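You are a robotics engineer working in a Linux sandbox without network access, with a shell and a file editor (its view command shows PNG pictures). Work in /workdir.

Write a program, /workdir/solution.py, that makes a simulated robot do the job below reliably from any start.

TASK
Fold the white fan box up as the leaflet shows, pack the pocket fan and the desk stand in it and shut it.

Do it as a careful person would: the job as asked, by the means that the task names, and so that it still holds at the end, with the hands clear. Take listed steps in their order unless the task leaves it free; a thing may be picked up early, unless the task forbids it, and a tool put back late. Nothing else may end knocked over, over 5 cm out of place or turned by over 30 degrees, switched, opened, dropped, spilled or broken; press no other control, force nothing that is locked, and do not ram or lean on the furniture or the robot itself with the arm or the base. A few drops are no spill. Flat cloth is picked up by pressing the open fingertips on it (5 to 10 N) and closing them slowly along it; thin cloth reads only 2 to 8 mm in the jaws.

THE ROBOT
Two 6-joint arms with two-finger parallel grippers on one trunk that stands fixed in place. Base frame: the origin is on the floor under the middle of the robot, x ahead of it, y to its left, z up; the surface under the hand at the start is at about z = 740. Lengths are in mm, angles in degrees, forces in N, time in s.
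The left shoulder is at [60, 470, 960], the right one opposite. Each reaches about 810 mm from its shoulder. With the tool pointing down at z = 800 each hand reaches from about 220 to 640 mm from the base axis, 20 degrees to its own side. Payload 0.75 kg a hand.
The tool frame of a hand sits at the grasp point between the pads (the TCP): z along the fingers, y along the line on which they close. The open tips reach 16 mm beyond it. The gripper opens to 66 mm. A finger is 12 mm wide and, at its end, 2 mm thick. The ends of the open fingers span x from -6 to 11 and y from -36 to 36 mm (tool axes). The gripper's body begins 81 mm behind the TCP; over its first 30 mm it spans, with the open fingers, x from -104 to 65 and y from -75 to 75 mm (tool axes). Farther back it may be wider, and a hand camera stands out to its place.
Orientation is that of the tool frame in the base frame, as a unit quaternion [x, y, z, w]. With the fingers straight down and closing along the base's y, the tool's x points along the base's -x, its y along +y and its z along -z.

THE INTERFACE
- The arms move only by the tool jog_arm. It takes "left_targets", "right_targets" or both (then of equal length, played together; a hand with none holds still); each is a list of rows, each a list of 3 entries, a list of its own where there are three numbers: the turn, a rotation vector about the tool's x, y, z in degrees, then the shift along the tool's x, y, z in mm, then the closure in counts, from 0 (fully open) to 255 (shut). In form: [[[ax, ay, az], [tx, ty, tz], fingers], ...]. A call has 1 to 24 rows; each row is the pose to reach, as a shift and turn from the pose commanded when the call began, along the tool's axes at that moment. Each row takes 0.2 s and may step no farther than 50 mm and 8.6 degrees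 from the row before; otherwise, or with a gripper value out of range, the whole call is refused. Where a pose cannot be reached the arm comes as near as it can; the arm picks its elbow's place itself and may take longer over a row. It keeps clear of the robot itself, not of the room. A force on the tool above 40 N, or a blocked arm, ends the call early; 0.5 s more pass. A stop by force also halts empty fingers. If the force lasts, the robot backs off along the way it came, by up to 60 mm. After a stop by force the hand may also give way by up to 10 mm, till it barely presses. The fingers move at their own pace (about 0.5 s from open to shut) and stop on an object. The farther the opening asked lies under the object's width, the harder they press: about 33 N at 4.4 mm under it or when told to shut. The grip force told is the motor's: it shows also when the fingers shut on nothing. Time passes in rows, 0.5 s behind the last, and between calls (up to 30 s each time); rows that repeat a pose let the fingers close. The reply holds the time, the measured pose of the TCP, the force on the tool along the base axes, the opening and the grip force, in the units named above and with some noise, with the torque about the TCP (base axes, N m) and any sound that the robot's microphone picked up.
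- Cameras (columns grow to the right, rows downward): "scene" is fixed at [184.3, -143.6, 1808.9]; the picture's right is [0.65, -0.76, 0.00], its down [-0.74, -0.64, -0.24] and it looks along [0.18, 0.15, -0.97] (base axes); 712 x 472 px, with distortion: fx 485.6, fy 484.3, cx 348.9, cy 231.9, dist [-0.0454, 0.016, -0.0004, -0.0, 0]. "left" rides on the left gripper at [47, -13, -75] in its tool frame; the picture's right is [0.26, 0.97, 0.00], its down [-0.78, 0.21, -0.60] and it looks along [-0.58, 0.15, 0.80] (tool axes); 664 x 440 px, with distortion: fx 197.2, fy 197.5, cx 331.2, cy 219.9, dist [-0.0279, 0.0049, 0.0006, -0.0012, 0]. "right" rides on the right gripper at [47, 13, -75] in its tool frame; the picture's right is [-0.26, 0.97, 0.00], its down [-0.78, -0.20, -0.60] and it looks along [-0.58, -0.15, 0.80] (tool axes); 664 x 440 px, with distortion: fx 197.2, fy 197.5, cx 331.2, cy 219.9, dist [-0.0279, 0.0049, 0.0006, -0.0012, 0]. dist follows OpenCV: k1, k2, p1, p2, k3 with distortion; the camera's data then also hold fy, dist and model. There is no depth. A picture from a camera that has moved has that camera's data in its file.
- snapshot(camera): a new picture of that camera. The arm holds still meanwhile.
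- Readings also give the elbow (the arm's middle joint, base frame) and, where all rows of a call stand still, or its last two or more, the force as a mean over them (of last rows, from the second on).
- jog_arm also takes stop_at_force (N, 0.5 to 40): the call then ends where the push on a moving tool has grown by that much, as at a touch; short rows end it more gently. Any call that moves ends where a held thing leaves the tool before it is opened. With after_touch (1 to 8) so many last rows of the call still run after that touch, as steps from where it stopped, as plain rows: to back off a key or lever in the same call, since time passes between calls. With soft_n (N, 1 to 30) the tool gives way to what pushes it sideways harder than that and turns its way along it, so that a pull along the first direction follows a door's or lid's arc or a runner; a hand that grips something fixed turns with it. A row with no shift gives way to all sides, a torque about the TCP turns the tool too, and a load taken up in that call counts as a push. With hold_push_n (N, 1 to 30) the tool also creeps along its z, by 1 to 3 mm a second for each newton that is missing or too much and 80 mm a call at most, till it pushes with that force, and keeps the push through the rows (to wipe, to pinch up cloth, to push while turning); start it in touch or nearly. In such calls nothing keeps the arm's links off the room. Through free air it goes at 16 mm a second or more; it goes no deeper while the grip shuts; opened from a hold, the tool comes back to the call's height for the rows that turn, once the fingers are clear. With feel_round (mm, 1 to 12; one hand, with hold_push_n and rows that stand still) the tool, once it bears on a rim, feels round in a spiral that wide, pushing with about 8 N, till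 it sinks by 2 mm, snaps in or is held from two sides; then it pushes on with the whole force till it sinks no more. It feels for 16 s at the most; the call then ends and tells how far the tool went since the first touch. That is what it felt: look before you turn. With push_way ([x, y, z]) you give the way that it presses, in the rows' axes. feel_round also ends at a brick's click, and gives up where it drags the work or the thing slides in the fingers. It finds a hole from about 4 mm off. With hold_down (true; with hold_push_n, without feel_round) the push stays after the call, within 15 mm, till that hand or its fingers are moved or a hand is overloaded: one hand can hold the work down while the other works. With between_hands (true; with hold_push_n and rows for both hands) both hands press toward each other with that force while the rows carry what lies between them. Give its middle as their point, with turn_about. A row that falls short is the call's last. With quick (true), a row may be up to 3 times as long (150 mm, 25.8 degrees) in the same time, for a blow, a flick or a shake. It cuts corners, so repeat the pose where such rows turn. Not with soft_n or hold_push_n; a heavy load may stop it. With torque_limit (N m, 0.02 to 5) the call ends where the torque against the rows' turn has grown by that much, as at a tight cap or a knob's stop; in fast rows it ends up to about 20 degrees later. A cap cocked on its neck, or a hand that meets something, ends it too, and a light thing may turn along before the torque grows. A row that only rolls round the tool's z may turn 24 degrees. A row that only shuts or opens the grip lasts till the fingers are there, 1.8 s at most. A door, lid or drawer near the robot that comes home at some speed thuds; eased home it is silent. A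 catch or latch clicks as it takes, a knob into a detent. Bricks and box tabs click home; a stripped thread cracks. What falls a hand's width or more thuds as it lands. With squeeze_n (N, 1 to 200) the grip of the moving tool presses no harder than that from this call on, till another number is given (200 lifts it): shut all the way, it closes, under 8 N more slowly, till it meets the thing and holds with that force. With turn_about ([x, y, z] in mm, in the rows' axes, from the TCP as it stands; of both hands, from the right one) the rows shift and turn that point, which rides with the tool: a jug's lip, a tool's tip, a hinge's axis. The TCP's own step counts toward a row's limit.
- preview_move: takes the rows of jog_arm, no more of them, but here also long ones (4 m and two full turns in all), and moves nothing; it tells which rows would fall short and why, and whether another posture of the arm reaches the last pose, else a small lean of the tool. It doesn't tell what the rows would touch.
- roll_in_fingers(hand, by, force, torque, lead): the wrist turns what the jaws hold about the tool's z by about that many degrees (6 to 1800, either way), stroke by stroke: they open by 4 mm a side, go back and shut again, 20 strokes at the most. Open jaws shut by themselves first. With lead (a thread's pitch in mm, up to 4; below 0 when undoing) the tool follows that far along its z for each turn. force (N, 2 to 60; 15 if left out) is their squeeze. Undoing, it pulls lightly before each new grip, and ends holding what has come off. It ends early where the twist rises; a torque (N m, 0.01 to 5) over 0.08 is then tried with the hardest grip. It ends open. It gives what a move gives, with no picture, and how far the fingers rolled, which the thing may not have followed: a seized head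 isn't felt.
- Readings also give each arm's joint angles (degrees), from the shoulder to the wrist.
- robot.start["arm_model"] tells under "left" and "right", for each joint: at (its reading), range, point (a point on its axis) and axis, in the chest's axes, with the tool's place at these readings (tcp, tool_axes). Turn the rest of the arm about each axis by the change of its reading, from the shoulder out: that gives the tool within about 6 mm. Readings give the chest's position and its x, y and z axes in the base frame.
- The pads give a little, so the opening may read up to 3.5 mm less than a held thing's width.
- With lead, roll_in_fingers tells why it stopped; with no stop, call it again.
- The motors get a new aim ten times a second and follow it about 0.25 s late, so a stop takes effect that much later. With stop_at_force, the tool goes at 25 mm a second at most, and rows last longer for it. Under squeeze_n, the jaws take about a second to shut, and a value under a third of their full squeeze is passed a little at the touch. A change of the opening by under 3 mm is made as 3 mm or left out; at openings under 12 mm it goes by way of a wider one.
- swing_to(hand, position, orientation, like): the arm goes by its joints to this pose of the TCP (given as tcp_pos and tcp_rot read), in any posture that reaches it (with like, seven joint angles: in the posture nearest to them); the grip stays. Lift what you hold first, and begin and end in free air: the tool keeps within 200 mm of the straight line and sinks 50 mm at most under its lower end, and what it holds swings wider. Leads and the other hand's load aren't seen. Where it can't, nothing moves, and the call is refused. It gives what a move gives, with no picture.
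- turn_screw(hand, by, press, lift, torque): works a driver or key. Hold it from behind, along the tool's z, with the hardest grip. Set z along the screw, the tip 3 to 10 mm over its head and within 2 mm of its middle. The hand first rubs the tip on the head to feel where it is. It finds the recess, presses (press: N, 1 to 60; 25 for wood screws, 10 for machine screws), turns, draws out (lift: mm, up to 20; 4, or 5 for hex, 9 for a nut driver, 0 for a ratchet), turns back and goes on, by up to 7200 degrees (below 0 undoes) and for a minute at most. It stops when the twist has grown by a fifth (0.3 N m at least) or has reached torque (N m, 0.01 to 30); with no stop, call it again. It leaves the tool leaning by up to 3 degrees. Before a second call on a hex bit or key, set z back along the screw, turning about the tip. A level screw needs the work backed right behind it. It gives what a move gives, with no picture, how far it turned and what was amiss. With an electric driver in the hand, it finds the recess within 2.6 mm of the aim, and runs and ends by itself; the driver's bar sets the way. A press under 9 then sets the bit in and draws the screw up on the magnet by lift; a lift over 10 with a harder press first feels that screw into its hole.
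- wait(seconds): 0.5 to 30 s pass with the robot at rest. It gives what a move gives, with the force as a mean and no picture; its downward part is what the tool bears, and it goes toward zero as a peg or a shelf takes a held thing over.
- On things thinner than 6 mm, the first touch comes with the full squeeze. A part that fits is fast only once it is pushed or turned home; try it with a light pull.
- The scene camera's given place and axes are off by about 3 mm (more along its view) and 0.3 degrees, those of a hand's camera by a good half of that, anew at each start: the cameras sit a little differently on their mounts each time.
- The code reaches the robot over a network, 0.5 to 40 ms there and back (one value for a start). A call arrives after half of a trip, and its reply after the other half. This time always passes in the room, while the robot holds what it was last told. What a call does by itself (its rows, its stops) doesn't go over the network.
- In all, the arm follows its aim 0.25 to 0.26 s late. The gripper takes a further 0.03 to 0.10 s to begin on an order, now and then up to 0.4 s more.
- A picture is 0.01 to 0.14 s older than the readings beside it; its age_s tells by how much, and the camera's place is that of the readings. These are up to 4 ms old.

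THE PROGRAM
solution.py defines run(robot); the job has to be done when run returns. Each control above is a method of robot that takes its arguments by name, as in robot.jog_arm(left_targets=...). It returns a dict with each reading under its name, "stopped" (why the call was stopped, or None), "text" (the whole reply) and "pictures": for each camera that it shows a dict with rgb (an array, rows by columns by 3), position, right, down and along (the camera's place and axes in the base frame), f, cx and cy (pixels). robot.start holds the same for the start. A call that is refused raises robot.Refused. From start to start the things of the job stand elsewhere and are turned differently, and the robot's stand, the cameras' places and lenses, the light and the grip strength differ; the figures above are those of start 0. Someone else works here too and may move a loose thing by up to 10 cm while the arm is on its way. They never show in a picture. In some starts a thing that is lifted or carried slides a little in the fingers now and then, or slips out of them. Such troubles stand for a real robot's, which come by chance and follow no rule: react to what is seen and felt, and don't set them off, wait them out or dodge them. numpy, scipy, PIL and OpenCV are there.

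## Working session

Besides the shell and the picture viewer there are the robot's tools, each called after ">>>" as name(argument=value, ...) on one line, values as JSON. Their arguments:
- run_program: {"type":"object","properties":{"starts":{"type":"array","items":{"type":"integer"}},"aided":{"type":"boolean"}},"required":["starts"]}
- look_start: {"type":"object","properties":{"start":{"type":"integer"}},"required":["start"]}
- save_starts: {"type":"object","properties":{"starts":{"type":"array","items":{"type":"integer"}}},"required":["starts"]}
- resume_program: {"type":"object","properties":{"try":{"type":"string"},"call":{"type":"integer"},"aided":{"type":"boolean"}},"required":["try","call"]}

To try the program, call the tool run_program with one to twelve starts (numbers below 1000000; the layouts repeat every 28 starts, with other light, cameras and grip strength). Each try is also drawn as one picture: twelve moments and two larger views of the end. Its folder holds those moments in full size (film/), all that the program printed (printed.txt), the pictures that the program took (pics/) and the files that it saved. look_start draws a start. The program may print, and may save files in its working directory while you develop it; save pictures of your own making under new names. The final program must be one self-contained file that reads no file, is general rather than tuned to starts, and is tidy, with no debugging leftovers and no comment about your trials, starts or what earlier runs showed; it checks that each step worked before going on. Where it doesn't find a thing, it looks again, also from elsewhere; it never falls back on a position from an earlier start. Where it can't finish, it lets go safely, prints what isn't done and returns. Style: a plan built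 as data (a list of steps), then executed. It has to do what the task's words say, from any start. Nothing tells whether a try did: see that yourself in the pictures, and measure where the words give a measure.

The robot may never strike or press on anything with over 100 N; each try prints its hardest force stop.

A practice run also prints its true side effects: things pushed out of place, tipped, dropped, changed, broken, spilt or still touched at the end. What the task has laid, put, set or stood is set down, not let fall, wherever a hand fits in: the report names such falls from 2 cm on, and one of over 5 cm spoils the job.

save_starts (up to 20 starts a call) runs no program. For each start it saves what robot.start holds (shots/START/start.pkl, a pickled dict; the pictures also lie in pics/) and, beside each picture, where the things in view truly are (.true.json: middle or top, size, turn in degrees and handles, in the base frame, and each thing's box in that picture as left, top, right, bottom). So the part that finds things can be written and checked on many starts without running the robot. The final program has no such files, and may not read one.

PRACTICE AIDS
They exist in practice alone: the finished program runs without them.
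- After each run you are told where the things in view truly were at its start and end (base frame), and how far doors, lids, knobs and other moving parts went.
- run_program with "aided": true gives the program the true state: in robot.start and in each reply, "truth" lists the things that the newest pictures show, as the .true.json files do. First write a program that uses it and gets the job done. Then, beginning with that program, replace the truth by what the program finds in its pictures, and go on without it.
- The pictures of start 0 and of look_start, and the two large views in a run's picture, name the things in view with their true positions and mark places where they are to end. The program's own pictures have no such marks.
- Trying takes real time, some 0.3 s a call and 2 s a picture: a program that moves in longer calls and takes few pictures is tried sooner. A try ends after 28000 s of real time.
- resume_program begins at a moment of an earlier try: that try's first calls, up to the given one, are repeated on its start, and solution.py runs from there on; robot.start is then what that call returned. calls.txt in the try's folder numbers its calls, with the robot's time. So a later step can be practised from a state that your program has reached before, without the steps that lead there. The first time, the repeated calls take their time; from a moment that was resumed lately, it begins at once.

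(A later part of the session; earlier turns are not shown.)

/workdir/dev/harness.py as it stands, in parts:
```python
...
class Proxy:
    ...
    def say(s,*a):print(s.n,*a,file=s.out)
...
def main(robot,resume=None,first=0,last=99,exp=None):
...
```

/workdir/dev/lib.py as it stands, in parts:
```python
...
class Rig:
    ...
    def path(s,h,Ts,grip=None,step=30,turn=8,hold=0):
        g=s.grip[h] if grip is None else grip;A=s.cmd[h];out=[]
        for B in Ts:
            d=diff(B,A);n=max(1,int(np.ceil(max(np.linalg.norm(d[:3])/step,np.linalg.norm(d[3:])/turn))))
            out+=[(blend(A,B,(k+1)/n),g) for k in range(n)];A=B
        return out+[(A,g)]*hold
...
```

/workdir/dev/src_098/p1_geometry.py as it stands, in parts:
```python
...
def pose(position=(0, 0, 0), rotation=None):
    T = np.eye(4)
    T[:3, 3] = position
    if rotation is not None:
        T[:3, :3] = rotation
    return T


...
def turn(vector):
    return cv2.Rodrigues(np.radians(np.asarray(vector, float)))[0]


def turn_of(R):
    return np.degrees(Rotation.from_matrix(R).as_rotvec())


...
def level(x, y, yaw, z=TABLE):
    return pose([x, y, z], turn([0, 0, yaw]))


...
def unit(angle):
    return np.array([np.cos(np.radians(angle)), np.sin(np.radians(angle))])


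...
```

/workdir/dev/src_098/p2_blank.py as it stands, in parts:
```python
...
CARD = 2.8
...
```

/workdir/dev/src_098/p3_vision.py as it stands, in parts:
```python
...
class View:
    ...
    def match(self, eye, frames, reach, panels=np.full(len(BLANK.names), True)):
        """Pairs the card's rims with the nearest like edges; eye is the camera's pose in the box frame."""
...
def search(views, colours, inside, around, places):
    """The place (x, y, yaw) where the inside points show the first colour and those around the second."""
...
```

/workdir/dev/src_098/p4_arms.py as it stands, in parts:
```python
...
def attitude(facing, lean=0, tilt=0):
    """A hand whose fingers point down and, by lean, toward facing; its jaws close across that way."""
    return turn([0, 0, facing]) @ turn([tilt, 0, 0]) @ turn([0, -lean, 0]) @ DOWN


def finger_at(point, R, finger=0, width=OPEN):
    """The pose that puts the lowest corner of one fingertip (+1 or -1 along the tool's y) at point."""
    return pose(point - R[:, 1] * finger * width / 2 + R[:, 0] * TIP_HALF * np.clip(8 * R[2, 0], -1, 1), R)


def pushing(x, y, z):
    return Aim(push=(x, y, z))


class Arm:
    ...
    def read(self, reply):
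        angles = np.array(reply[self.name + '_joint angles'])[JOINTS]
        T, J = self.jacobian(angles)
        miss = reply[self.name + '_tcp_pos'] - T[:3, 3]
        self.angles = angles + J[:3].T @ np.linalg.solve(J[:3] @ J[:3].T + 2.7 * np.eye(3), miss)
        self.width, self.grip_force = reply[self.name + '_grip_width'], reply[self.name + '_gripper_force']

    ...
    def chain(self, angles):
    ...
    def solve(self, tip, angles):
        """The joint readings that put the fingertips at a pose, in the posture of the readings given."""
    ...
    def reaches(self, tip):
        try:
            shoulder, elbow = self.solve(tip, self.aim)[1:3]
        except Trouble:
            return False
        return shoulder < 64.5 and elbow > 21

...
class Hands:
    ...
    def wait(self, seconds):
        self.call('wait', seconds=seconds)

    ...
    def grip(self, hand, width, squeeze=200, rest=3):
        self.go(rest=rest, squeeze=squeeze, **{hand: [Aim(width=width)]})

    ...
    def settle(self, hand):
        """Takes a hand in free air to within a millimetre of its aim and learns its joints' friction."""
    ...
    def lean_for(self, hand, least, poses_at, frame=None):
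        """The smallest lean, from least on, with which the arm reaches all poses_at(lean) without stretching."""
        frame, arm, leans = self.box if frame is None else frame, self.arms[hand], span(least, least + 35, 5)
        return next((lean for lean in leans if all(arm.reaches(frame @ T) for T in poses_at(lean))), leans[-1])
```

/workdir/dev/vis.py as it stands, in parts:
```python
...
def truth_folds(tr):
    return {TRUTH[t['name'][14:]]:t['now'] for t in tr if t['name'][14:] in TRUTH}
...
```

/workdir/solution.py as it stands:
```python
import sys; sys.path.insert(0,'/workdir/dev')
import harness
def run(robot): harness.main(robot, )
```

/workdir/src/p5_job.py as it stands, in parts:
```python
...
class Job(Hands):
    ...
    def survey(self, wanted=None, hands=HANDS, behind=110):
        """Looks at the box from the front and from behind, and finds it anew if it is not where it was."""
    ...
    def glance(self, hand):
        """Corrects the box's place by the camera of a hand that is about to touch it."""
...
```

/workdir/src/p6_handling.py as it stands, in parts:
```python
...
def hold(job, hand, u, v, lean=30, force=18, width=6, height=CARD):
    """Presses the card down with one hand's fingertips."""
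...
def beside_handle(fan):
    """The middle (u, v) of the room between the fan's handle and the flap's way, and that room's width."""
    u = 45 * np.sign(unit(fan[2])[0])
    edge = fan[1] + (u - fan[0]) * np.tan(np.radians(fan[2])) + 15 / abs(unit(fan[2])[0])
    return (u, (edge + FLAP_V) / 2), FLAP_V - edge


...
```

```bash
cd /workdir; dev/s 104_start13; W=170 dev/w 104_start13 549 625
```

```text
## 104_start13 DONE 0@0 1@39 2@60 3@113 4@176 5@206 6@224 7@243 8@265 9@280 10@295 11@332 12@355 13@403 14@448 15@501 16@549 17@772 18@800 19@823 20@844
   [16] 617 !! trouble fold_panel:210 the flap did not come up from the table
   [16] 699 !! trouble fold_panel:210 the flap did not come up from the table
## runs/104_start13
549 survey  403.7,30.1,10.2 d 1.0,0.2,0.6 n795 s0.90 err -0.3,-5.9,-0.8 Ffe=84/90 Nfe=84/90 Nbe=97/92 Nw*=96/97
549 == 16 crease the flap
550 hold:9 l:-0.7,-5.4,116.4 e-0.7,-0.6,2.3 w66 p0,0,0 F-6,9,0 |404,36,11
551 glance left 402.2,33.2,10.2 d -1.0,3.4,-0.0 n156 s0.87 err -1.8,-2.8,-0.8
552 hold:11 l:-0.9,-6.7,32.1 e-0.9,-1.9,3.0 w7 p0,0,0 F-0,-1,3 |404,36,11
553 hold:12 l:-1.2,-5.3,2.8 e-1.2,-0.5,-1.3 w7 p0,0,-18 F1,-5,24 |404,36,11
554 pinch_up:109 r:5.2,-251.3,95.5 e0.4,1.4,0.9 w66 p0,0,0 F-7,-3,0 |404,36,11
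555 glance right 401.1,31.0,10.3 d -1.5,-2.0,0.1 n71 s1.00 err -2.9,-5.0,-0.7
556 pinch_up:111 r:2.9,-253.9,25.2 e-1.9,-1.2,0.5 w66 p0,0,0 F1,0,4 |404,36,11
557 pinch_up:112 r:2.2,-254.4,8.6 e-2.6,-1.7,-1.0 w66 p0,0,0 F-2,-1,4 |404,36,11
558 pinch_up:113 r:5.5,-252.6,10.7 e0.7,0.2,1.1 w66 p0,0,0 F-7,-3,2 |404,36,11
559 pinch_up:113 r:5.6,-251.6,10.2 e0.8,1.1,0.6 w66 p0,0,0 F3,2,3 |404,36,11
560 pinch_up:113 r:4.8,-252.7,10.0 e-0.1,-0.0,0.4 w66 p0,0,0 F-1,-1,-1 |404,36,11
561 pinch_up:114 r:4.6,-252.2,1.5 e-0.2,0.5,-0.9 w66 p0,0,-6 F-4,-1,12 |404,36,11
562 pinch_up:115 r:5.1,-255.1,1.3 e0.3,-2.3,-1.1 w48 p-0,3,-6 F-7,-4,9 |404,35,11
563 pinch_up:119 r:5.1,-255.8,0.9 e0.3,-0.7,-2.0 w47 p0,0,-20 F5,3,24 |404,35,11
564 pinch_up:121 r:5.0,-256.3,0.9 e0.2,-1.2,-2.0 w46 p0,0,-20 F6,2,24 |404,35,11
565 pinch_up:122 r:4.4,-246.7,11.6 e-0.5,3.5,-5.8 w35 p-0,2,-20 F3,-1,14 |404,35,11
566 pinch_up:123 |404,35,11
567 pinch_up:124 r:3.7,-252.4,11.5 e-1.2,1.2,0.3 w37 p0,0,0 F5,4,-5 |404,35,11
568 pinch_up:127 r:6.2,-254.1,73.1 e1.3,1.7,1.8 w66 p0,0,0 F9,4,-4 |404,35,11
569 survey:83 r:0.1,-267.3,170.1 e0.1,2.7,0.1 w66 p0,0,0 F-9,-0,-1 |404,35,11
571 survey  404.8,30.3,10.1 d 3.5,-1.3,-0.2 n514 s0.93 err 0.8,-4.7,-0.9 flap*=3/0 Ffe=84/90 Nfe=84/90 Nbe=101/92
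572 pinch_up:109 r:5.0,-251.9,94.0 e0.1,0.8,-0.3 w66 p0,0,0 F-7,-3,0 |404,35,11
573 glance right 401.1,30.8,10.3 d -3.5,1.1,0.2 n68 s0.96 err -2.9,-4.2,-0.7
574 pinch_up:111 r:4.2,-251.9,23.0 e-0.6,0.9,-1.3 w66 p0,0,0 F2,0,3 |404,35,11
575 pinch_up:112 r:3.3,-251.6,8.1 e-1.6,1.1,-1.2 w66 p0,0,0 F1,-0,2 |404,35,11
576 pinch_up:113 r:4.3,-252.3,9.1 e-0.6,0.4,-0.1 w66 p0,0,0 F-1,-0,-6 |404,35,11
577 pinch_up:114 r:4.8,-252.3,1.8 e-0.0,0.4,-0.3 w66 p0,0,-6 F-7,-2,12 |404,35,11
578 pinch_up:115 r:6.0,-255.9,1.4 e1.2,-3.1,-0.7 w48 p-0,3,-6 F-6,-4,11 |404,35,11
579 pinch_up:119 r:5.7,-256.6,1.2 e0.9,-0.7,-1.5 w47 p0,0,-20 F6,4,25 |404,35,11
580 pinch_up:121 r:5.8,-257.7,0.7 e1.0,-1.8,-1.9 w44 p0,0,-20 F3,0,24 |404,35,11
581 pinch_up:122 r:5.6,-251.8,11.6 e0.8,-0.7,-5.6 w34 p-0,2,-20 F2,-3,16 |404,35,11
582 pinch_up:123 |404,35,11
583 pinch_up:124 r:3.5,-253.8,8.6 e-1.3,0.6,-2.4 w36 p0,0,0 F2,1,-5 |404,35,11
584 pinch_up:127 r:5.7,-255.6,73.1 e0.9,1.4,1.8 w66 p0,0,0 F8,4,-4 |404,35,11
585 survey:83 r:0.7,-268.3,169.7 e0.7,1.7,-0.3 w66 p0,0,0 F-8,-1,-0 |404,35,11
587 survey  405.0,30.3,10.2 d 3.7,-1.2,-0.1 n524 s0.94 err 1.0,-4.7,-0.8 flap*=3/0 Ffe=84/90 Nfe=84/90 Nbe=103/92
588 pinch_up:109 r:6.0,-253.4,94.3 e1.2,-0.7,-0.6 w66 p0,0,0 F-6,-4,-0 |404,35,11
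589 glance right 400.6,30.6,10.4 d -4.2,1.0,0.2 n70 s1.00 err -3.4,-4.4,-0.6
590 pinch_up:111 r:6.5,-252.7,25.7 e1.6,0.0,0.8 w66 p0,0,0 F2,0,3 |404,35,11
591 pinch_up:112 r:5.7,-252.8,9.8 e0.8,-0.1,-0.1 w66 p0,0,0 F0,-1,3 |404,35,11
592 pinch_up:114 r:5.2,-252.7,1.2 e0.4,0.0,-1.5 w66 p0,0,-6 F-1,-0,14 |404,35,11
593 pinch_up:115 r:5.4,-254.8,1.5 e0.6,-2.1,-1.3 w48 p-0,3,-6 F-1,-3,11 |404,36,11
594 pinch_up:119 r:5.2,-255.1,1.1 e0.4,-0.2,-2.0 w48 p0,0,-20 F6,3,24 |404,36,11
595 pinch_up:121 r:5.2,-255.0,1.2 e0.4,-0.2,-1.9 w47 p0,0,-20 F5,3,24 |404,36,11
596 pinch_up:122 r:5.1,-244.8,11.8 e0.3,5.2,-5.5 w35 p-0,2,-20 F1,-2,15 |404,36,11
597 pinch_up:123 |404,36,11
598 pinch_up:124 r:4.8,-249.8,10.0 e-0.1,3.6,-1.0 w37 p0,0,0 F6,4,-5 |404,36,11
599 pinch_up:127 r:6.4,-252.9,73.5 e1.6,2.8,2.2 w66 p0,0,0 F8,4,-4 |404,36,11
600 survey:83 r:0.1,-267.4,169.9 e0.1,2.6,-0.1 w66 p0,0,0 F-8,-1,-0 |404,36,11
602 survey  404.7,30.8,10.2 d 4.0,-0.5,-0.2 n521 s0.93 err 0.7,-5.2,-0.8 flap*=3/0 Ffe=84/90 Nfe=84/90 Nbe=103/92
603 pinch_up:109 r:6.4,-253.1,94.2 e1.5,-0.4,0.2 w66 p0,0,0 F-7,-3,0 |404,36,11
604 glance right 400.7,31.0,10.4 d -3.8,0.9,0.2 n71 s1.00 err -3.3,-5.0,-0.6
605 pinch_up:111 r:6.4,-252.0,24.3 e1.5,0.7,0.3 w66 p0,0,0 F2,0,3 |404,36,11
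606 pinch_up:112 r:5.7,-252.5,8.7 e0.9,0.2,-0.3 w66 p0,0,0 F-1,0,3 |404,36,11
607 pinch_up:114 r:4.5,-253.5,1.9 e-0.4,-0.8,0.1 w66 p0,0,-6 F-2,-0,14 |404,36,11
608 pinch_up:115 r:5.3,-260.8,1.2 e0.5,-8.1,-0.6 w48 p-0,3,-6 F-8,-6,16 |404,36,11
609 pinch_up:119 r:4.7,-261.7,1.0 e-0.1,-0.9,-1.5 w46 p0,0,-20 F3,1,28 |404,36,11
610 pinch_up:121 r:4.7,-263.2,0.8 e-0.1,-2.4,-1.6 w40 p0,0,-20 F0,-1,31 |404,36,11
611 pinch_up:122 r:4.7,-256.4,11.3 e-0.1,-0.4,-5.9 w34 p-0,2,-20 F-1,-4,18 |404,36,11
612 pinch_up:123 |404,36,11
613 pinch_up:124 r:4.4,-258.6,11.9 e-0.5,0.8,0.8 w37 p0,0,0 F6,3,-6 |404,36,11
614 pinch_up:127 r:6.4,-259.6,73.1 e1.5,2.4,1.8 w66 p0,0,0 F8,3,-2 |404,36,11
615 survey:83 r:-0.9,-267.8,170.2 e-0.9,2.2,0.2 w66 p0,0,0 F-8,-1,-1 |404,36,11
617 survey  404.7,30.7,10.2 d 3.8,-1.0,-0.2 n525 s0.94 err 0.7,-5.3,-0.8 flap*=3/0 Ffe=84/90 Nfe=84/90 Nbe=103/92
617 !! trouble fold_panel:210 the flap did not come up from the table
618 let_go:45 l:-3.3,-2.3,3.0 e-1.4,-0.4,-1.1 w7 p0,0,0 F-1,1,6 r:-3.5,-266.7,170.6 e-0.6,2.3,0.6 w66 p0,0,0 F-7,-1,-0 |404,36,11
619 let_go:45 l:-2.6,18.3,81.7 e-0.6,-0.5,0.3 w7 p0,0,0 F6,-9,-4 r:-3.1,-266.6,170.9 e-0.1,2.4,0.9 w66 p0,0,0 F-7,-2,-1 |403,36,11
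620 let_go:45 l:-2.6,17.3,171.8 e-0.6,-1.6,1.8 w7 p0,0,0 F1,-1,-4 r:-2.8,-266.5,171.1 e0.1,2.5,1.1 w66 p0,0,0 F-6,0,-1 |403,36,11
621 let_go:50 l:-28.4,379.7,225.7 e-26.4,360.9,55.7 w7 p0,0,0 F5,-2,1 |403,36,11
622 let_go:50 r:-170.5,-406.7,226.7 e-167.5,-137.7,56.7 w66 p0,0,0 F5,0,3 |403,36,11
623 survey:83 l:0.3,110.2,169.7 e0.3,0.2,-0.3 w66 p0,0,0 F-5,5,0 r:0.6,-270.6,170.2 e0.7,-0.6,0.2 w66 p0,0,0 F-9,-1,-1 |403,36,11
```

```bash
cd /workdir; cat > dev/pinches.py <<'P'
import re,glob,sys
for d in sorted(sum([glob.glob(f'runs/{p}*') for p in sys.argv[2:]],[])):
    L=open(d+'/out.txt').read().split('\n');step=None;cur=[]
    for l in L:
        m=re.match(r'(\d+) == (\d+)',l)
        if m:step=m[2]
        if step not in sys.argv[1].split(','):continue
        if ' pinch_up:' in l and ' w' in l:
            m=re.match(r'(\d+) \. pinch_up:(\d+) \w:(\S+) e(\S+) w(\d+) p(\S+) F(\S+)',l);cur.append(m.groups())
        if ' survey ' in l and cur:
            k=[i for i,c in enumerate(cur) if c[5].endswith('-6')]
            if k:
                c=cur[k[0]:k[0]+5]
                st=re.search(r'\*=(\S+)',l)
                print(d[5:],step,c[0][0],' '.join(f"w{x[4]}e{x[3].split(',',1)[1] if step in('16','10') else x[3]}" for x in c),'->',st and st[1])
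            cur=[]
P
python3 dev/pinches.py 16 101 104 10[0] 099 098 | cut -c1-150
```

```text
101_start10 16 569 w66e0.1,-0.8 w47e-2.6,-0.9 w47e-0.2,-1.9 w45e-1.2,-1.8 w42e-1.0,-2.6 -> 14/16
101_start12 16 500 w66e0.9,0.5 w47e-3.8,0.1 w46e-0.4,-0.3 w44e-1.3,-0.3 w42e-1.0,-1.3 -> 15/17
101_start6 16 523 w66e0.7,-0.4 w47e-2.9,-0.6 w47e-0.1,-1.4 w46e-0.4,-1.4 w36e4.0,-4.2 -> 3/0
101_start6 16 539 w66e0.6,0.1 w47e-3.4,-0.3 w46e-0.5,-1.0 w43e-2.2,-1.2 w38e0.9,-3.9 -> 3/1
101_start6 16 554 w66e0.8,-1.0 w48e-2.0,-0.8 w47e-0.7,-1.5 w47e-0.7,-1.4 w42e-1.7,-2.9 -> 16/17
101_start8 16 516 w66e-1.6,-1.6 w48e-2.3,-1.8 w47e-0.8,-2.3 w46e-0.7,-2.4 w42e-1.5,-4.0 -> 16/17
101_start9 16 534 w66e-0.2,0.7 w48e-3.3,0.2 w48e-0.3,-0.2 w48e-0.4,-0.2 w42e-2.0,-2.3 -> 16/17
104_start11 16 502 w66e0.1,-0.3 w48e-3.1,-0.7 w47e-0.4,-1.2 w46e-0.7,-1.5 w42e-1.5,-2.7 -> 15/17
104_start13 16 561 w66e0.5,-0.9 w48e-2.3,-1.1 w47e-0.7,-2.0 w46e-1.2,-2.0 w35e3.5,-5.8 -> 3/0
104_start13 16 577 w66e0.4,-0.3 w48e-3.1,-0.7 w47e-0.7,-1.5 w44e-1.8,-1.9 w34e-0.7,-5.6 -> 3/0
104_start13 16 592 w66e0.0,-1.5 w48e-2.1,-1.3 w48e-0.2,-2.0 w47e-0.2,-1.9 w35e5.2,-5.5 -> 3/0
104_start13 16 607 w66e-0.8,0.1 w48e-8.1,-0.6 w46e-0.9,-1.5 w40e-2.4,-1.6 w34e-0.4,-5.9 -> 3/0
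104_start13 16 637 w66e-0.7,-0.9 w48e-2.1,-1.0 w47e-1.2,-2.1 w46e-1.4,-2.1 w34e4.0,-6.0 -> 3/0
104_start13 16 653 w66e-0.2,-0.0 w47e-3.1,-0.9 w46e-0.7,-1.8 w41e-2.7,-1.9 w34e0.3,-6.0 -> 3/0
104_start13 16 671 w66e-0.9,-1.4 w48e-1.8,-1.2 w48e-0.5,-2.3 w47e-0.4,-2.2 w35e4.9,-6.1 -> 2/0
104_start13 16 689 w66e-0.9,0.6 w47e-8.0,-0.5 w46e-0.7,-1.3 w39e-0.2,-1.4 w35e1.6,-5.6 -> 3/0
104_start13 16 720 w66e-1.3,-1.2 w48e-2.2,-1.2 w48e-0.7,-2.1 w47e-0.6,-2.1 w35e2.3,-5.9 -> 7/5
104_start13 16 737 w66e-0.4,-0.5 w47e-3.0,-0.8 w46e-0.5,-2.0 w42e-2.5,-2.1 w42e-1.0,-3.5 -> 18/20
104_start15 16 527 w66e0.3,-0.3 w48e-2.8,-0.4 w47e-0.6,-1.1 w45e-1.1,-1.2 w42e-1.4,-2.0 -> 15/17
104_start17 16 517 w66e-0.7,0.2 w49e-3.1,-0.2 w47e-1.1,-0.7 w45e-2.3,-0.7 w36e0.4,-4.4 -> 5/4
104_start17 16 534 w66e0.0,1.0 w47e-7.3,-0.2 w47e-0.2,-0.7 w41e0.4,-0.8 w41e1.9,-1.9 -> 18/18
104_start18 16 574 w66e-0.0,0.3 w48e-3.0,0.2 w47e-0.3,-0.4 w47e-0.3,-0.5 w42e-1.8,-2.8 -> 15/17
104_start19 16 558 w66e0.3,-1.8 w48e-2.5,-2.0 w47e-1.5,-2.6 w46e-1.5,-2.6 w42e-1.4,-4.5 -> 16/17
104_start20 16 484 w66e-0.5,0.7 w48e-3.0,0.2 w47e-0.5,-0.0 w46e-1.5,-0.3 w42e-1.4,-1.4 -> 16/17
104_start23 16 494 w66e-0.2,-0.1 w48e-2.4,-0.4 w46e-0.8,-1.0 w44e-1.4,-1.1 w42e-1.4,-2.4 -> 17/17
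```

```bash
cd /workdir; ls runs/104_start13 | head -20 | tr '\n' ' '; grep -n "^56[2-6]" runs/104_start13/calls.txt | cut -c1-300; for s in 10 14 15 2 3; do python3 dev/pinches.py $s 101 104 | cut -c1-130; done | awk '{print $1,$2,$5,$6,$7,$8,$9,$10}' | grep -E "start(13|6|17) |/[0-9]$"
```

```text
calls.txt film film.png out.txt pics printed.txt program.py shots solution.py state0.pkl state1.pkl state10.pkl state11.pkl state12.pkl state13.pkl state14.pkl state15.pkl state16.pkl state17.pkl state18.pkl 562:562 817.5 s jog_arm
563:563 818.7 s jog_arm
564:564 824.8 s jog_arm
565:565 827.9 s jog_arm
566:566 830.4 s wait
101_start6 10 w53e-2.1,-0.7 w53e0.3,-0.8 w52e0.1,-0.9 w48e0.8,-2.2 -> 17/18
104_start13 10 w54e-2.4,-1.0 w54e-0.1,-1.1 w53e-0.1,-1.2 w48e1.4,-1.8 -> 17/19
104_start17 10 w54e-3.0,0.6 w54e0.2,0.5 w54e0.1,0.5 w52e-0.8,0.2 -> 17/18
101_start6 14 w47e2.2,-1.5,-1.1 w46e0.7,-1.6,-1.9 w44e1.5,-1.5,-1.8 w41e-0.7,-1.7,-1.5 -> 15/16
104_start11 14 w47e3.6,3.5,-0.8 w45e0.7,3.4,-1.6 w44e1.0,3.4,-1.6 w36e-3.4,1.1,-3.6 -> 8/8
104_start13 14 w47e2.0,-0.2,-1.0 w47e0.5,-0.5,-2.2 w47e0.4,-0.5,-2.1 w35e-3.0,-4.8,-4.8 -> 6/6
104_start13 14 w47e1.5,0.6,-1.0 w47e0.3,0.5,-2.1 w46e0.7,0.2,-2.0 w41e-0.7,-2.3,-1.8 -> 18/19
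104_start17 14 w48e1.8,0.2,-0.2 w47e0.7,0.1,-0.9 w45e1.8,0.0,-1.0 w35e-2.8,-2.8,-4.1 -> 7/7
104_start18 14 w47e2.0,-0.1,0.2 w47e0.3,-0.2,-0.6 w46e0.8,-0.5,-0.6 w36e-1.7,-2.0,-3.2 -> 7/7
101_start6 15 w49e-1.1,-0.9,-0.3 w47e-1.5,-0.8,-0.9 w47e-1.5,-0.9,-0.9 w42e-2.6,-0.0,-3.1 -> 18/18
104_start13 15 w50e-1.5,-0.9,-0.6 w48e-1.4,-0.6,-1.3 w48e-1.2,-0.7,-1.3 w41e-3.2,-0.1,-3.1 -> 17/18
104_start17 15 w51e-0.1,-0.1,-0.2 w48e-1.4,0.0,-0.6 w48e-1.3,-0.1,-0.7 w42e-3.6,1.0,-3.0 -> 16/17
101_start6 2 w54e0.4,-1.4,-0.4 w54e0.0,-1.3,-0.9 w52e0.8,-1.4,-1.0 w49e-0.5,2.0,-0.9 -> 15/14
104_start13 2 w55e-0.1,-1.7,-0.8 w55e-0.0,-1.3,-1.2 w49e2.3,-1.3,-1.1 w48e-0.3,2.7,-0.9 -> 15/14
104_start17 2 w54e-0.6,-0.1,1.2 w54e-0.0,-0.1,0.9 w50e2.4,-0.0,1.1 w49e0.5,3.0,0.3 -> 12/10
101_start6 3 w55e1.1,0.6,-1.0 w54e-0.5,1.1,-1.0 w53e-0.3,0.8,-1.1 w50e-0.4,-0.2,-2.0 -> 15/14
104_start13 3 w56e1.2,-0.4,-1.0 w54e-0.8,0.7,-1.3 w53e-0.5,0.5,-1.1 w49e-1.3,0.2,-2.1 -> 14/14
104_start17 3 w57e2.7,-0.1,-0.0 w57e0.3,0.1,-0.0 w56e0.4,0.0,-0.1 w50e-1.9,-1.9,-0.7 -> 15/14
```

```bash
cd /workdir; cat > dev/exp14.py <<'P'
import numpy as np
from functools import partial
def pinch(m,job,P,crease,slant,squeeze=14,press=20,lean=None,along=None,swing=4,under=8,side=-2,first=30,inset=6):
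    globals().update({k:v for k,v in m.__dict__.items() if not k.startswith('__')})
    hand, arm, (al, le, _, roll, opening) = crease.hand, job.arms[crease.hand], crease.pinch
    along=al if along is None else along; lean=le if lean is None else lean
    def go(*aims, **options):
        job.go(job.box @ level(*crease.place, z=0), **options, **{hand: aims})
    def at(tilt, x, z, width, lean):
        return finger_at((x, along, z), turn([0, tilt, 0]) @ attitude(90 * crease.way, lean), crease.way, width)
    x = crease.length + inset - opening
    at = partial(at, lean=lean)
    go(Aim(at(slant, x, 95, OPEN), OPEN))
    job.glance(hand)
    go(Aim(at(slant, x, 25, opening), opening))
    go(at(slant, x, 10, opening), step=8)
    job.settle(hand)
    go(at(slant, x, CARD, opening), pushing(0, 0, -6), step=3)
    go(Aim(None, crease.length + 1, (-3, 0, -6)), rest=3, squeeze=first)
    width = arm.width;W=[width]
    x = (inv(job.box @ level(*crease.place, z=0)) @ arm.tip())[0, 3] - width / 2
    try:
        go(Aim(at(slant, x, CARD + 1.5, width), None, (0, 0, -press/2)), Aim(at(slant, x, CARD, width), None, (0, 0, -.75*press)),
           pushing(0, 0, -press));W+=[arm.width]
        job.grip(hand, crease.length - under, squeeze=squeeze);W+=[arm.width,arm.grip_force]
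        go(*[Aim(at(tilt, x, CARD, width), None, (side, 0, -press)) for tilt in (-8, -roll)], swing=swing);W+=[arm.width,arm.grip_force]
        job.wait(2)
        go(at(-.75 * roll, x, CARD, width), at(-roll / 2, x, CARD, width), pushing(0, 0, 0), step=6, swing=5)
    except Slipped:
        pass
    go(*[Aim(at(-roll / 2, x - 8, 6, OPEN), OPEN, (0, 0, 0))] * 3, at(-roll / 2, x - 8, 25, OPEN), at(0, x - 8, 70, OPEN),
       step=4, squeeze=200)
    return W
def make(name,variants):
    def exp(m,job,P):
        c=m.CREASES[name];m.hold(job,m.OTHER[c.hand],*c.holder)
        for v in variants:
            v=dict(v);W=pinch(m,job,P,c,c.pinch.slant+v.pop('ds',0),**v)
            job.folds[name]=12;job.survey({name:12},[c.hand],behind=270)
            from newlib import truth_folds
            t=truth_folds(list(P.truth.values()))[name]
            P.say('RESULT',v,np.round(W,1),t)
            if t>7:break
    return exp
P
cat > dev/e14 <<'P'
#!/bin/bash
cd /workdir
printf "import sys; sys.path.insert(0,'/workdir/dev')\nimport harness,exp14\ndef run(robot): harness.main(robot, resume='$1',first=$2,exp=exp14.make('$3',$4))\n" > solution.py
P
chmod +x dev/e14; dev/e14 104_start13 16 flap "[dict(),dict(squeeze=9),dict(squeeze=20,press=28),dict(lean=3),dict(swing=8)]"; grep -n "CARD\b.*=" src/p2_blank.py | head
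```

```text
3:CARD = 2.8
```

>>> resume_program(try="104_start13", call=549, aided=true)

```text
start 13: the program ran to its end; ended at 899 s after 53 calls; force stops 0; side effects: fan box is still touched; picture: runs/105_start13/film.png
truly, at the start (base frame, mm): white fan box middle [311.0, 88.0, 741.0], turned -178.0 degrees; pocket fan middle [387.0, 384.0, 751.0], turned 178.0 degrees; white fan box inside top [311.0, 86.0, 743.0], turned -178.0 degrees; desk stand middle [432.0, -239.0, 748.0], turned 55.0 degrees; white fan box lid middle [317.0, -88.0, 741.0], turned to -0.0 degrees (shut 90.0, open 0.0); white fan box lid flap middle [320.0, -169.0, 741.0], turned to -0.0 degrees (shut 90.0, open 0.0); white fan box back wall middle [314.0, -3.0, 741.0], turned to -0.0 degrees (shut 90.0, open 0.0); white fan box left lid wing middle [458.0, -86.0, 741.0], turned to 0.0 degrees (shut 90.0, open 0.0); white fan box left back ear middle [467.0, 4.0, 741.0], turned to 0.0 degrees (shut 90.0, open 0.0); white fan box left side middle [464.0, 94.0, 741.0], turned to 0.0 degrees (shut 90.0, open 0.0); white fan box left front ear middle [460.0, 184.0, 741.0], turned to -0.0 degrees (shut 90.0, open 0.0); white fan box inner wall middle [305.0, 238.0, 741.0], turned to -0.0 degrees (shut 90.0, open 0.0); white fan box front wall middle [307.0, 179.0, 741.0], turned to -0.0 degrees (shut 90.0, open 0.0); white fan box wall top middle [306.0, 209.0, 741.0], turned to -0.0 degrees (shut 90.0, open 0.0); leaflet middle [673.0, 9.0, 873.0], turned -89.0 degrees
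truly, at the end (base frame, mm): white fan box middle [404.0, 36.0, 741.0], turned -169.0 degrees; pocket fan middle [387.0, 384.0, 751.0], turned 178.0 degrees; white fan box inside top [404.0, 34.0, 743.0], turned -169.0 degrees; desk stand middle [430.0, -383.0, 748.0], turned 55.0 degrees; white fan box inner wall middle [393.0, 92.0, 769.0], turned to 89.4 degrees (shut 90.0, open 0.0); white fan box front wall middle [392.0, 99.0, 768.0], turned to 89.5 degrees (shut 90.0, open 0.0); white fan box wall top middle [392.0, 96.0, 795.0], turned to 89.9 degrees (shut 90.0, open 0.0); white fan box back wall middle [421.0, -54.0, 742.0], turned to 0.0 degrees (shut 90.0, open 0.0); white fan box right back ear middle [319.0, -41.0, 768.0], turned to 92.4 degrees (shut 90.0, open 0.0); white fan box left back ear middle [511.0, -5.0, 768.0], turned to 91.8 degrees (shut 90.0, open 0.0); white fan box right side middle [279.0, 12.0, 768.0], turned to 89.6 degrees (shut 90.0, open 0.0); white fan box left side middle [528.0, 60.0, 768.0], turned to 89.6 degrees (shut 90.0, open 0.0); white fan box lid middle [437.0, -137.0, 742.0], turned to -0.0 degrees (shut 90.0, open 0.0); white fan box lid flap middle [452.0, -216.0, 748.0], turned to 16.9 degrees (shut 90.0, open 0.0); white fan box right lid wing middle [320.0, -163.0, 761.0], turned to 96.8 degrees (shut 90.0, open 0.0); white fan box left lid wing middle [555.0, -118.0, 761.0], turned to 98.3 degrees (shut 90.0, open 0.0)
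truly, parts that move: white fan box lid turns from 90 (shut) to 0 (open) degrees: -0 at the start, -0.2 to 0.2 on the way, -0 at the end; white fan box lid flap turns from 90 (shut) to 0 (open) degrees: -0 at the start, -0 to 36.5 on the way, 16.9 at the end; white fan box back wall turns from 90 (shut) to 0 (open) degrees: -0 at the start, -0.1 to 2 on the way, 0 at the end; white fan box left lid wing turns from 90 (shut) to 0 (open) degrees: 0 at the start, 0 to 170.9 on the way, 98.3 at the end; white fan box left back ear turns from 90 (shut) to 0 (open) degrees: 0 at the start, -27.9 to 162.5 on the way, 91.8 at the end; white fan box left side turns from 90 (shut) to 0 (open) degrees: 0 at the start, 0 to 146.4 on the way, 89.6 at the end; white fan box left front ear turns from 90 (shut) to 0 (open) degrees: -0 at the start, -27.9 to 153.5 on the way, 89.6 at the end; white fan box inner wall turns from 90 (shut) to 0 (open) degrees: -0 at the start, -0 to 128.8 on the way, 89.4 at the end
```

```bash
cd /workdir; grep RESULT runs/105_start13/out.txt; W=150 dev/w 105_start13 560 600 | grep -v survey
```

```text
569 RESULT {} [48.5 47.4 47.  12.  35.1  0. ] 0.1
585 RESULT {'squeeze': 9} [48.1 47.7 47.   7.6 37.   0. ] 0.1
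602 RESULT {'squeeze': 20, 'press': 28} [48.8 48.1 46.2 21.4 42.2 10.6] 16.9
## runs/105_start13
560  r:6.0,-254.9,1.6 e1.2,-2.2,-0.8 w48 p-0,3,-6 F-6,-6,9 |404,36,11
561  r:5.8,-255.8,0.9 e1.0,-0.8,-1.9 w47 p0,0,-20 F6,1,26 |404,36,11
562  r:5.9,-255.8,0.9 e1.0,-0.9,-1.9 w47 p0,0,-20 F1,0,24 |404,36,11
563  r:5.3,-245.5,11.5 e0.5,4.6,-6.0 w35 p-0,2,-20 F2,-2,14 |404,36,11
564  |404,36,11
565  r:4.6,-250.1,11.0 e-0.3,3.4,-0.2 w36 p0,0,0 F8,6,-4 |404,36,11
566  r:6.4,-252.9,73.7 e1.6,2.8,2.4 w66 p0,0,0 F9,4,-3 |404,36,11
569 RESULT {} [48.5 47.4 47.  12.  35.1  0. ] 0.1
570  r:5.9,-253.5,93.9 e1.0,-0.8,-0.7 w66 p0,0,0 F-8,-3,1 |404,36,11
571 glance right 401.0,30.9,10.4 d -3.9,1.2,0.2 n70 s1.00 err -3.0,-5.1,-0.6
572  r:5.2,-252.9,27.5 e0.4,-0.2,2.8 w66 p0,0,0 F1,0,2 |404,36,11
573  r:5.1,-252.7,10.9 e0.3,0.0,1.3 w66 p0,0,0 F0,1,3 |404,36,11
574  r:5.5,-252.4,9.8 e0.6,0.3,0.2 w66 p0,0,0 F0,1,3 |404,36,11
575  r:5.3,-252.8,1.6 e0.5,-0.1,-0.9 w66 p0,0,-6 F-2,0,10 |404,36,11
576  r:5.3,-255.4,1.3 e0.4,-2.7,-1.1 w48 p0,3,-6 F-5,-4,10 |404,35,11
577  r:5.3,-255.8,0.9 e0.4,-0.4,-2.0 w48 p0,0,-20 F4,2,26 |404,35,11
578  r:5.6,-256.3,0.9 e0.8,-0.9,-2.0 w47 p0,0,-20 F4,1,28 |404,35,11
579  r:5.2,-246.7,12.2 e0.4,3.9,-5.1 w37 p-0,2,-20 F1,-1,15 |404,35,11
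580  |404,35,11
581  r:3.1,-251.4,9.8 e-1.7,2.6,-1.2 w36 p0,0,0 F3,1,-5 |404,35,11
582  r:5.7,-253.8,72.5 e0.8,2.6,1.2 w66 p0,0,0 F7,4,-4 |404,35,11
585 RESULT {'squeeze': 9} [48.1 47.7 47.   7.6 37.   0. ] 0.1
586  r:6.1,-252.1,94.2 e1.2,0.6,-0.5 w66 p0,0,0 F-8,-4,0 |404,35,11
587 glance right 401.5,30.7,10.3 d -3.3,1.3,0.1 n70 s0.99 err -2.5,-4.3,-0.7
588  r:6.6,-252.1,26.0 e1.8,0.6,1.4 w66 p0,0,0 F2,0,2 |404,35,11
589  r:5.7,-251.5,9.3 e0.9,1.2,-0.3 w66 p0,0,0 F2,1,3 |404,35,11
590  r:4.0,-251.2,9.7 e-0.9,1.6,0.0 w66 p0,0,0 F5,3,-5 |404,35,11
591  r:4.9,-252.1,9.3 e0.1,0.6,-0.3 w66 p0,0,0 F5,2,-1 |404,35,11
592  r:3.3,-253.7,1.3 e-1.5,-0.9,-1.1 w66 p0,0,-6 F-2,-1,12 |404,35,11
593  r:4.1,-254.8,1.1 e-0.7,-2.1,-1.3 w49 p-0,3,-6 F-6,-4,13 |404,35,11
594  r:4.1,-255.3,0.7 e-0.7,-0.5,-2.1 w48 p0,0,-28 F6,2,32 |404,35,11
595  r:4.2,-256.0,0.5 e-0.6,-1.1,-2.3 w46 p0,0,-28 F4,2,35 |404,35,11
596  r:4.1,-251.9,13.5 e-0.8,-2.0,-4.1 w42 p-0,2,-28 F-5,-7,29 |404,35,11 flap=36
597  |404,35,11
598  r:4.8,-257.4,10.5 e-0.0,-4.0,-0.7 w38 p0,0,0 F3,1,-1 |404,35,11 flap=20
599  r:6.8,-253.8,71.9 e2.0,1.6,0.6 w66 p0,0,0 F9,4,-3 |404,36,11 flap=17
```

```bash
cd /workdir; dev/e14 104_start13 16 flap "[dict(squeeze=17,press=20),dict(squeeze=20,press=20),dict(squeeze=17,press=25),dict(squeeze=20,press=25)]"
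```

```text
(no output)
```

>>> resume_program(try="104_start13", call=549, aided=true)

```text
start 13: the program ran to its end; ended at 869 s after 36 calls; force stops 0; side effects: fan box is still touched; picture: runs/106_start13/film.png
truly, at the start (base frame, mm): white fan box middle [311.0, 88.0, 741.0], turned -178.0 degrees; pocket fan middle [387.0, 384.0, 751.0], turned 178.0 degrees; white fan box inside top [311.0, 86.0, 743.0], turned -178.0 degrees; desk stand middle [432.0, -239.0, 748.0], turned 55.0 degrees; white fan box lid middle [317.0, -88.0, 741.0], turned to -0.0 degrees (shut 90.0, open 0.0); white fan box lid flap middle [320.0, -169.0, 741.0], turned to -0.0 degrees (shut 90.0, open 0.0); white fan box back wall middle [314.0, -3.0, 741.0], turned to -0.0 degrees (shut 90.0, open 0.0); white fan box left lid wing middle [458.0, -86.0, 741.0], turned to 0.0 degrees (shut 90.0, open 0.0); white fan box left back ear middle [467.0, 4.0, 741.0], turned to 0.0 degrees (shut 90.0, open 0.0); white fan box left side middle [464.0, 94.0, 741.0], turned to 0.0 degrees (shut 90.0, open 0.0); white fan box left front ear middle [460.0, 184.0, 741.0], turned to -0.0 degrees (shut 90.0, open 0.0); white fan box inner wall middle [305.0, 238.0, 741.0], turned to -0.0 degrees (shut 90.0, open 0.0); white fan box front wall middle [307.0, 179.0, 741.0], turned to -0.0 degrees (shut 90.0, open 0.0); white fan box wall top middle [306.0, 209.0, 741.0], turned to -0.0 degrees (shut 90.0, open 0.0); leaflet middle [673.0, 9.0, 873.0], turned -89.0 degrees
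truly, at the end (base frame, mm): white fan box middle [404.0, 35.0, 741.0], turned -169.0 degrees; pocket fan middle [387.0, 384.0, 751.0], turned 178.0 degrees; white fan box inside top [404.0, 34.0, 743.0], turned -169.0 degrees; desk stand middle [430.0, -383.0, 748.0], turned 55.0 degrees; white fan box inner wall middle [393.0, 91.0, 769.0], turned to 89.3 degrees (shut 90.0, open 0.0); white fan box front wall middle [392.0, 99.0, 768.0], turned to 89.5 degrees (shut 90.0, open 0.0); white fan box wall top middle [392.0, 95.0, 795.0], turned to 89.9 degrees (shut 90.0, open 0.0); white fan box back wall middle [421.0, -54.0, 742.0], turned to 0.0 degrees (shut 90.0, open 0.0); white fan box right back ear middle [319.0, -41.0, 768.0], turned to 92.4 degrees (shut 90.0, open 0.0); white fan box left back ear middle [511.0, -5.0, 768.0], turned to 91.8 degrees (shut 90.0, open 0.0); white fan box left side middle [528.0, 59.0, 768.0], turned to 89.7 degrees (shut 90.0, open 0.0); white fan box right side middle [279.0, 12.0, 768.0], turned to 89.6 degrees (shut 90.0, open 0.0); white fan box lid middle [437.0, -138.0, 742.0], turned to -0.0 degrees (shut 90.0, open 0.0); white fan box lid flap middle [452.0, -216.0, 749.0], turned to 18.5 degrees (shut 90.0, open 0.0); white fan box left lid wing middle [554.0, -118.0, 761.0], turned to 98.3 degrees (shut 90.0, open 0.0); white fan box right lid wing middle [320.0, -163.0, 761.0], turned to 96.8 degrees (shut 90.0, open 0.0)
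truly, parts that move: white fan box lid turns from 90 (shut) to 0 (open) degrees: -0 at the start, -0 to -0 on the way, -0 at the end; white fan box lid flap turns from 90 (shut) to 0 (open) degrees: -0 at the start, -0 to 39.7 on the way, 18.5 at the end; white fan box back wall turns from 90 (shut) to 0 (open) degrees: -0 at the start, -0 to -0 on the way, 0 at the end; white fan box left lid wing turns from 90 (shut) to 0 (open) degrees: 0 at the start, 0 to 98.4 on the way, 98.3 at the end; white fan box left back ear turns from 90 (shut) to 0 (open) degrees: 0 at the start, 0 to 91.8 on the way, 91.8 at the end; white fan box left side turns from 90 (shut) to 0 (open) degrees: 0 at the start, 0 to 89.7 on the way, 89.7 at the end; white fan box left front ear turns from 90 (shut) to 0 (open) degrees: -0 at the start, -0 to 89.6 on the way, 89.6 at the end; white fan box inner wall turns from 90 (shut) to 0 (open) degrees: -0 at the start, -0 to 89.3 on the way, 89.3 at the end
```

```bash
cd /workdir; grep RESULT runs/106_start13/out.txt; grep -E "^50[0-5]" runs/104_start19/out.txt | cut -c1-220
```

```text
569 RESULT {'squeeze': 17, 'press': 20} [48.1 47.  45.9 15.4 34.8  0.1] 2.9
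585 RESULT {'squeeze': 20, 'press': 20} [48.5 47.7 44.4 16.  42.2 11.1] 18.5
500 . pinch_up:113 r:-139.8,-185.7,11.0 e0.3,0.5,1.3 w66 p0,0,0 F-1,1,-5 | 404,20,741,9
501 . pinch_up:113 r:-140.4,-186.0,9.7 e-0.4,0.1,0.1 w66 p0,0,0 F-3,-3,2 | 404,20,741,9
502 . pinch_up:114 r:-140.7,-185.8,1.2 e-0.6,0.4,-1.3 w66 p0,0,-6 F-5,-3,12 | 404,20,741,9
503 . pinch_up:115 r:-141.7,-185.3,1.1 e-1.6,0.9,-1.4 w49 p3,-0,-6 F-6,-4,16 | 404,20,741,9
504 >> stopped in row 3 (right hand): the force on the tool passed its limit at 46 N (the readings are from after the stop); the commanded pose is now the measured one
504 . pinch_up:119 r:-145.9,-185.6,1.1 e-4.2,0.6,-1.7 w52 p0,0,-20 F-2,-3,5 | 404,20,742,9
504 !! trouble pinch_up:119 stopped in row 3 (right hand): the force on the tool passed its limit at 46 N (the readings are from after the stop); the commanded pose is now the measured one
505 . let_go:45 l:-0.5,1.0,2.5 e0.1,-0.2,0.3 w6 p0,0,0 F-3,5,1 r:-145.2,-185.4,1.8 e0.8,0.2,0.7 w66 p0,0,0 F-0,-0,2 | 404,20,742,9
```

```bash
cd /workdir; cat > dev/exp15.py <<'P'
import numpy as np
def exp(m,job,P):
    globals().update({k:v for k,v in m.__dict__.items() if not k.startswith('__')})
    arm=job.arms['right'];spot=beside_handle(job.packed_fan)[0]
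    P.say('lean',job.lean_for('right', 15, lambda lean: [pose([*spot, z], attitude(80, lean)) for z in (8, 90)]))
    for x,y in ((254,-334),(230,-400),(230,-300),(280,-450)):
      for lean in (15,25,35):
        o=[]
        for facing in (20,50,75,100):
            tips=[pose([x-b*unit(facing)[0],y-b*unit(facing)[1],TABLE+6+u],attitude(facing,lean)) for b,u in ((45,110),(15,62),(0,28),(0,0))]
            try:moves=[inv(arm.ordered)@arm.chain(arm.solve(t,arm.aim))[0] for t in tips]
            except Trouble:o.append('X');continue
            r=P.robot.preview_move(right_targets=[[turn_of(T[:3,:3]).tolist(),T[:3,3].tolist(),0] for T in moves])
            o.append(('short' not in r['text'],all(arm.reaches(t) for t in tips)))
            if (x,lean) in((254,15),(254,25)) and facing in(50,100):P.say(list(r.keys()),r['text'][:500])
        P.say('RES',x,y,lean,o)
P
printf "import sys; sys.path.insert(0,'/workdir/dev')\nimport harness,exp15\ndef run(robot): harness.main(robot, resume='104_start23',first=18,exp=exp15.exp)\n" > solution.py
```

```text
(no output)
```

>>> resume_program(try="104_start23", call=595, aided=true)

```text
start 23: the program ran to its end; ended at 876 s after 36 calls; force stops 0; side effects: none; picture: runs/107_start23/film.png
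truly, at the start (base frame, mm): white fan box middle [365.0, 71.0, 741.0], turned 161.0 degrees; pocket fan middle [458.0, 481.0, 751.0], turned 44.0 degrees; white fan box inside top [365.0, 69.0, 743.0], turned 161.0 degrees; desk stand middle [254.0, -334.0, 748.0], turned -101.0 degrees; white fan box lid middle [307.0, -95.0, 741.0], turned to -0.0 degrees (shut 90.0, open 0.0); white fan box lid flap middle [280.0, -172.0, 741.0], turned to -0.0 degrees (shut 90.0, open 0.0); white fan box back wall middle [335.0, -15.0, 741.0], turned to -0.0 degrees (shut 90.0, open 0.0); white fan box left lid wing middle [440.0, -145.0, 741.0], turned to 0.0 degrees (shut 90.0, open 0.0); white fan box inner wall middle [415.0, 212.0, 741.0], turned to -0.0 degrees (shut 90.0, open 0.0); white fan box left back ear middle [480.0, -65.0, 741.0], turned to 0.0 degrees (shut 90.0, open 0.0); white fan box wall top middle [405.0, 185.0, 741.0], turned to -0.0 degrees (shut 90.0, open 0.0); white fan box right lid wing middle [173.0, -51.0, 741.0], turned to 0.0 degrees (shut 90.0, open 0.0); white fan box front wall middle [396.0, 157.0, 741.0], turned to -0.0 degrees (shut 90.0, open 0.0); white fan box right back ear middle [191.0, 37.0, 741.0], turned to 0.0 degrees (shut 90.0, open 0.0); white fan box left side middle [510.0, 20.0, 741.0], turned to 0.0 degrees (shut 90.0, open 0.0); white fan box right front ear middle [251.0, 206.0, 741.0], turned to -0.0 degrees (shut 90.0, open 0.0)
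truly, at the end (base frame, mm): white fan box middle [393.0, 27.0, 742.0], turned -170.0 degrees; pocket fan middle [369.0, 5.0, 754.0], turned -2.0 degrees; white fan box inside top [393.0, 25.0, 743.0], turned -170.0 degrees; desk stand middle [254.0, -334.0, 748.0], turned -101.0 degrees; white fan box wall top middle [382.0, 87.0, 795.0], turned to 89.0 degrees (shut 90.0, open 0.0); white fan box front wall middle [382.0, 90.0, 768.0], turned to 89.5 degrees (shut 90.0, open 0.0); white fan box inner wall middle [383.0, 83.0, 769.0], turned to 90.3 degrees (shut 90.0, open 0.0); white fan box back wall middle [408.0, -63.0, 741.0], turned to -0.0 degrees (shut 90.0, open 0.0); white fan box left back ear middle [499.0, -16.0, 768.0], turned to 91.1 degrees (shut 90.0, open 0.0); white fan box left front ear middle [478.0, 104.0, 768.0], turned to 89.6 degrees (shut 90.0, open 0.0); white fan box lid middle [423.0, -147.0, 742.0], turned to 0.1 degrees (shut 90.0, open 0.0); white fan box right back ear middle [307.0, -49.0, 768.0], turned to 91.6 degrees (shut 90.0, open 0.0); white fan box lid flap middle [434.0, -214.0, 762.0], turned to 65.3 degrees (shut 90.0, open 0.0); white fan box left lid wing middle [541.0, -129.0, 761.0], turned to 97.7 degrees (shut 90.0, open 0.0); white fan box right lid wing middle [305.0, -170.0, 761.0], turned to 96.5 degrees (shut 90.0, open 0.0); white fan box left side middle [517.0, 49.0, 768.0], turned to 89.6 degrees (shut 90.0, open 0.0)
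truly, parts that move: white fan box lid turns from 90 (shut) to 0 (open) degrees: -0 at the start, -0.2 to 4 on the way, 0.1 at the end; white fan box lid flap turns from 90 (shut) to 0 (open) degrees: -0 at the start, -0 to 116.2 on the way, 65.3 at the end; white fan box back wall turns from 90 (shut) to 0 (open) degrees: -0 at the start, -0.1 to 1.8 on the way, -0 at the end; white fan box left lid wing turns from 90 (shut) to 0 (open) degrees: 0 at the start, 0 to 170.2 on the way, 97.7 at the end; white fan box inner wall turns from 90 (shut) to 0 (open) degrees: -0 at the start, -0 to 135.7 on the way, 90.3 at the end; white fan box left back ear turns from 90 (shut) to 0 (open) degrees: 0 at the start, -27.9 to 161.8 on the way, 91.1 at the end; white fan box wall top turns from 90 (shut) to 0 (open) degrees: -0 at the start, -0 to 92.7 on the way, 89 at the end; white fan box right lid wing turns from 90 (shut) to 0 (open) degrees: 0 at the start, 0 to 167.9 on the way, 96.5 at the end
```

```bash
cd /workdir; grep -v trouble runs/107_start23/out.txt | cut -c1-600
```

```text
595 lean 25.0
595 ['stopped', 'text', 'right hand would fall short', 'truth', 'pictures'] right hand would fall short: row 4 (row 4: the arm would meet the robot's body; short by 8.0 mm and 0.0 degrees; no clear posture reaches the last pose from here; it does with the tool turned by [-12.0, 9.0, 0.0] degrees about the base axes)
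595 ['stopped', 'text', 'every row is in reach', 'truth', 'pictures'] every row is in reach
595 RES 254 -334 15 [(False, True), (False, True), (False, True), (True, True)]
595 ['stopped', 'text', 'right hand would fall short', 'truth', 'pictures'] right hand would fall short: row 3, 4 (row 3: the arm would meet the robot's body; short by 23.0 mm and 0.0 degrees; no clear posture reaches the last pose from here; it does with the tool turned by [-3.0, 14.0, 5.0] degrees about the base axes)
595 ['stopped', 'text', 'every row is in reach', 'truth', 'pictures'] every row is in reach
595 RES 254 -334 25 [(False, True), (False, True), (False, True), (True, True)]
595 RES 254 -334 35 [(False, True), 'X', 'X', (True, True)]
595 RES 230 -400 15 [(False, True), (False, True), (False, True), (False, True)]
595 RES 230 -400 25 [(False, True), 'X', (False, True), (False, True)]
595 RES 230 -400 35 ['X', 'X', 'X', (False, True)]
595 RES 230 -300 15 [(False, True), (False, True), (False, True), (False, True)]
595 RES 230 -300 25 [(False, True), 'X', (False, True), (False, True)]
595 RES 230 -300 35 [(False, True), 'X', 'X', (False, True)]
595 RES 280 -450 15 [(True, True), (True, True), (True, True), (True, True)]
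595 RES 280 -450 25 ['X', (True, True), (True, True), (True, True)]
595 RES 280 -450 35 ['X', 'X', (True, True), (True, True)]
```

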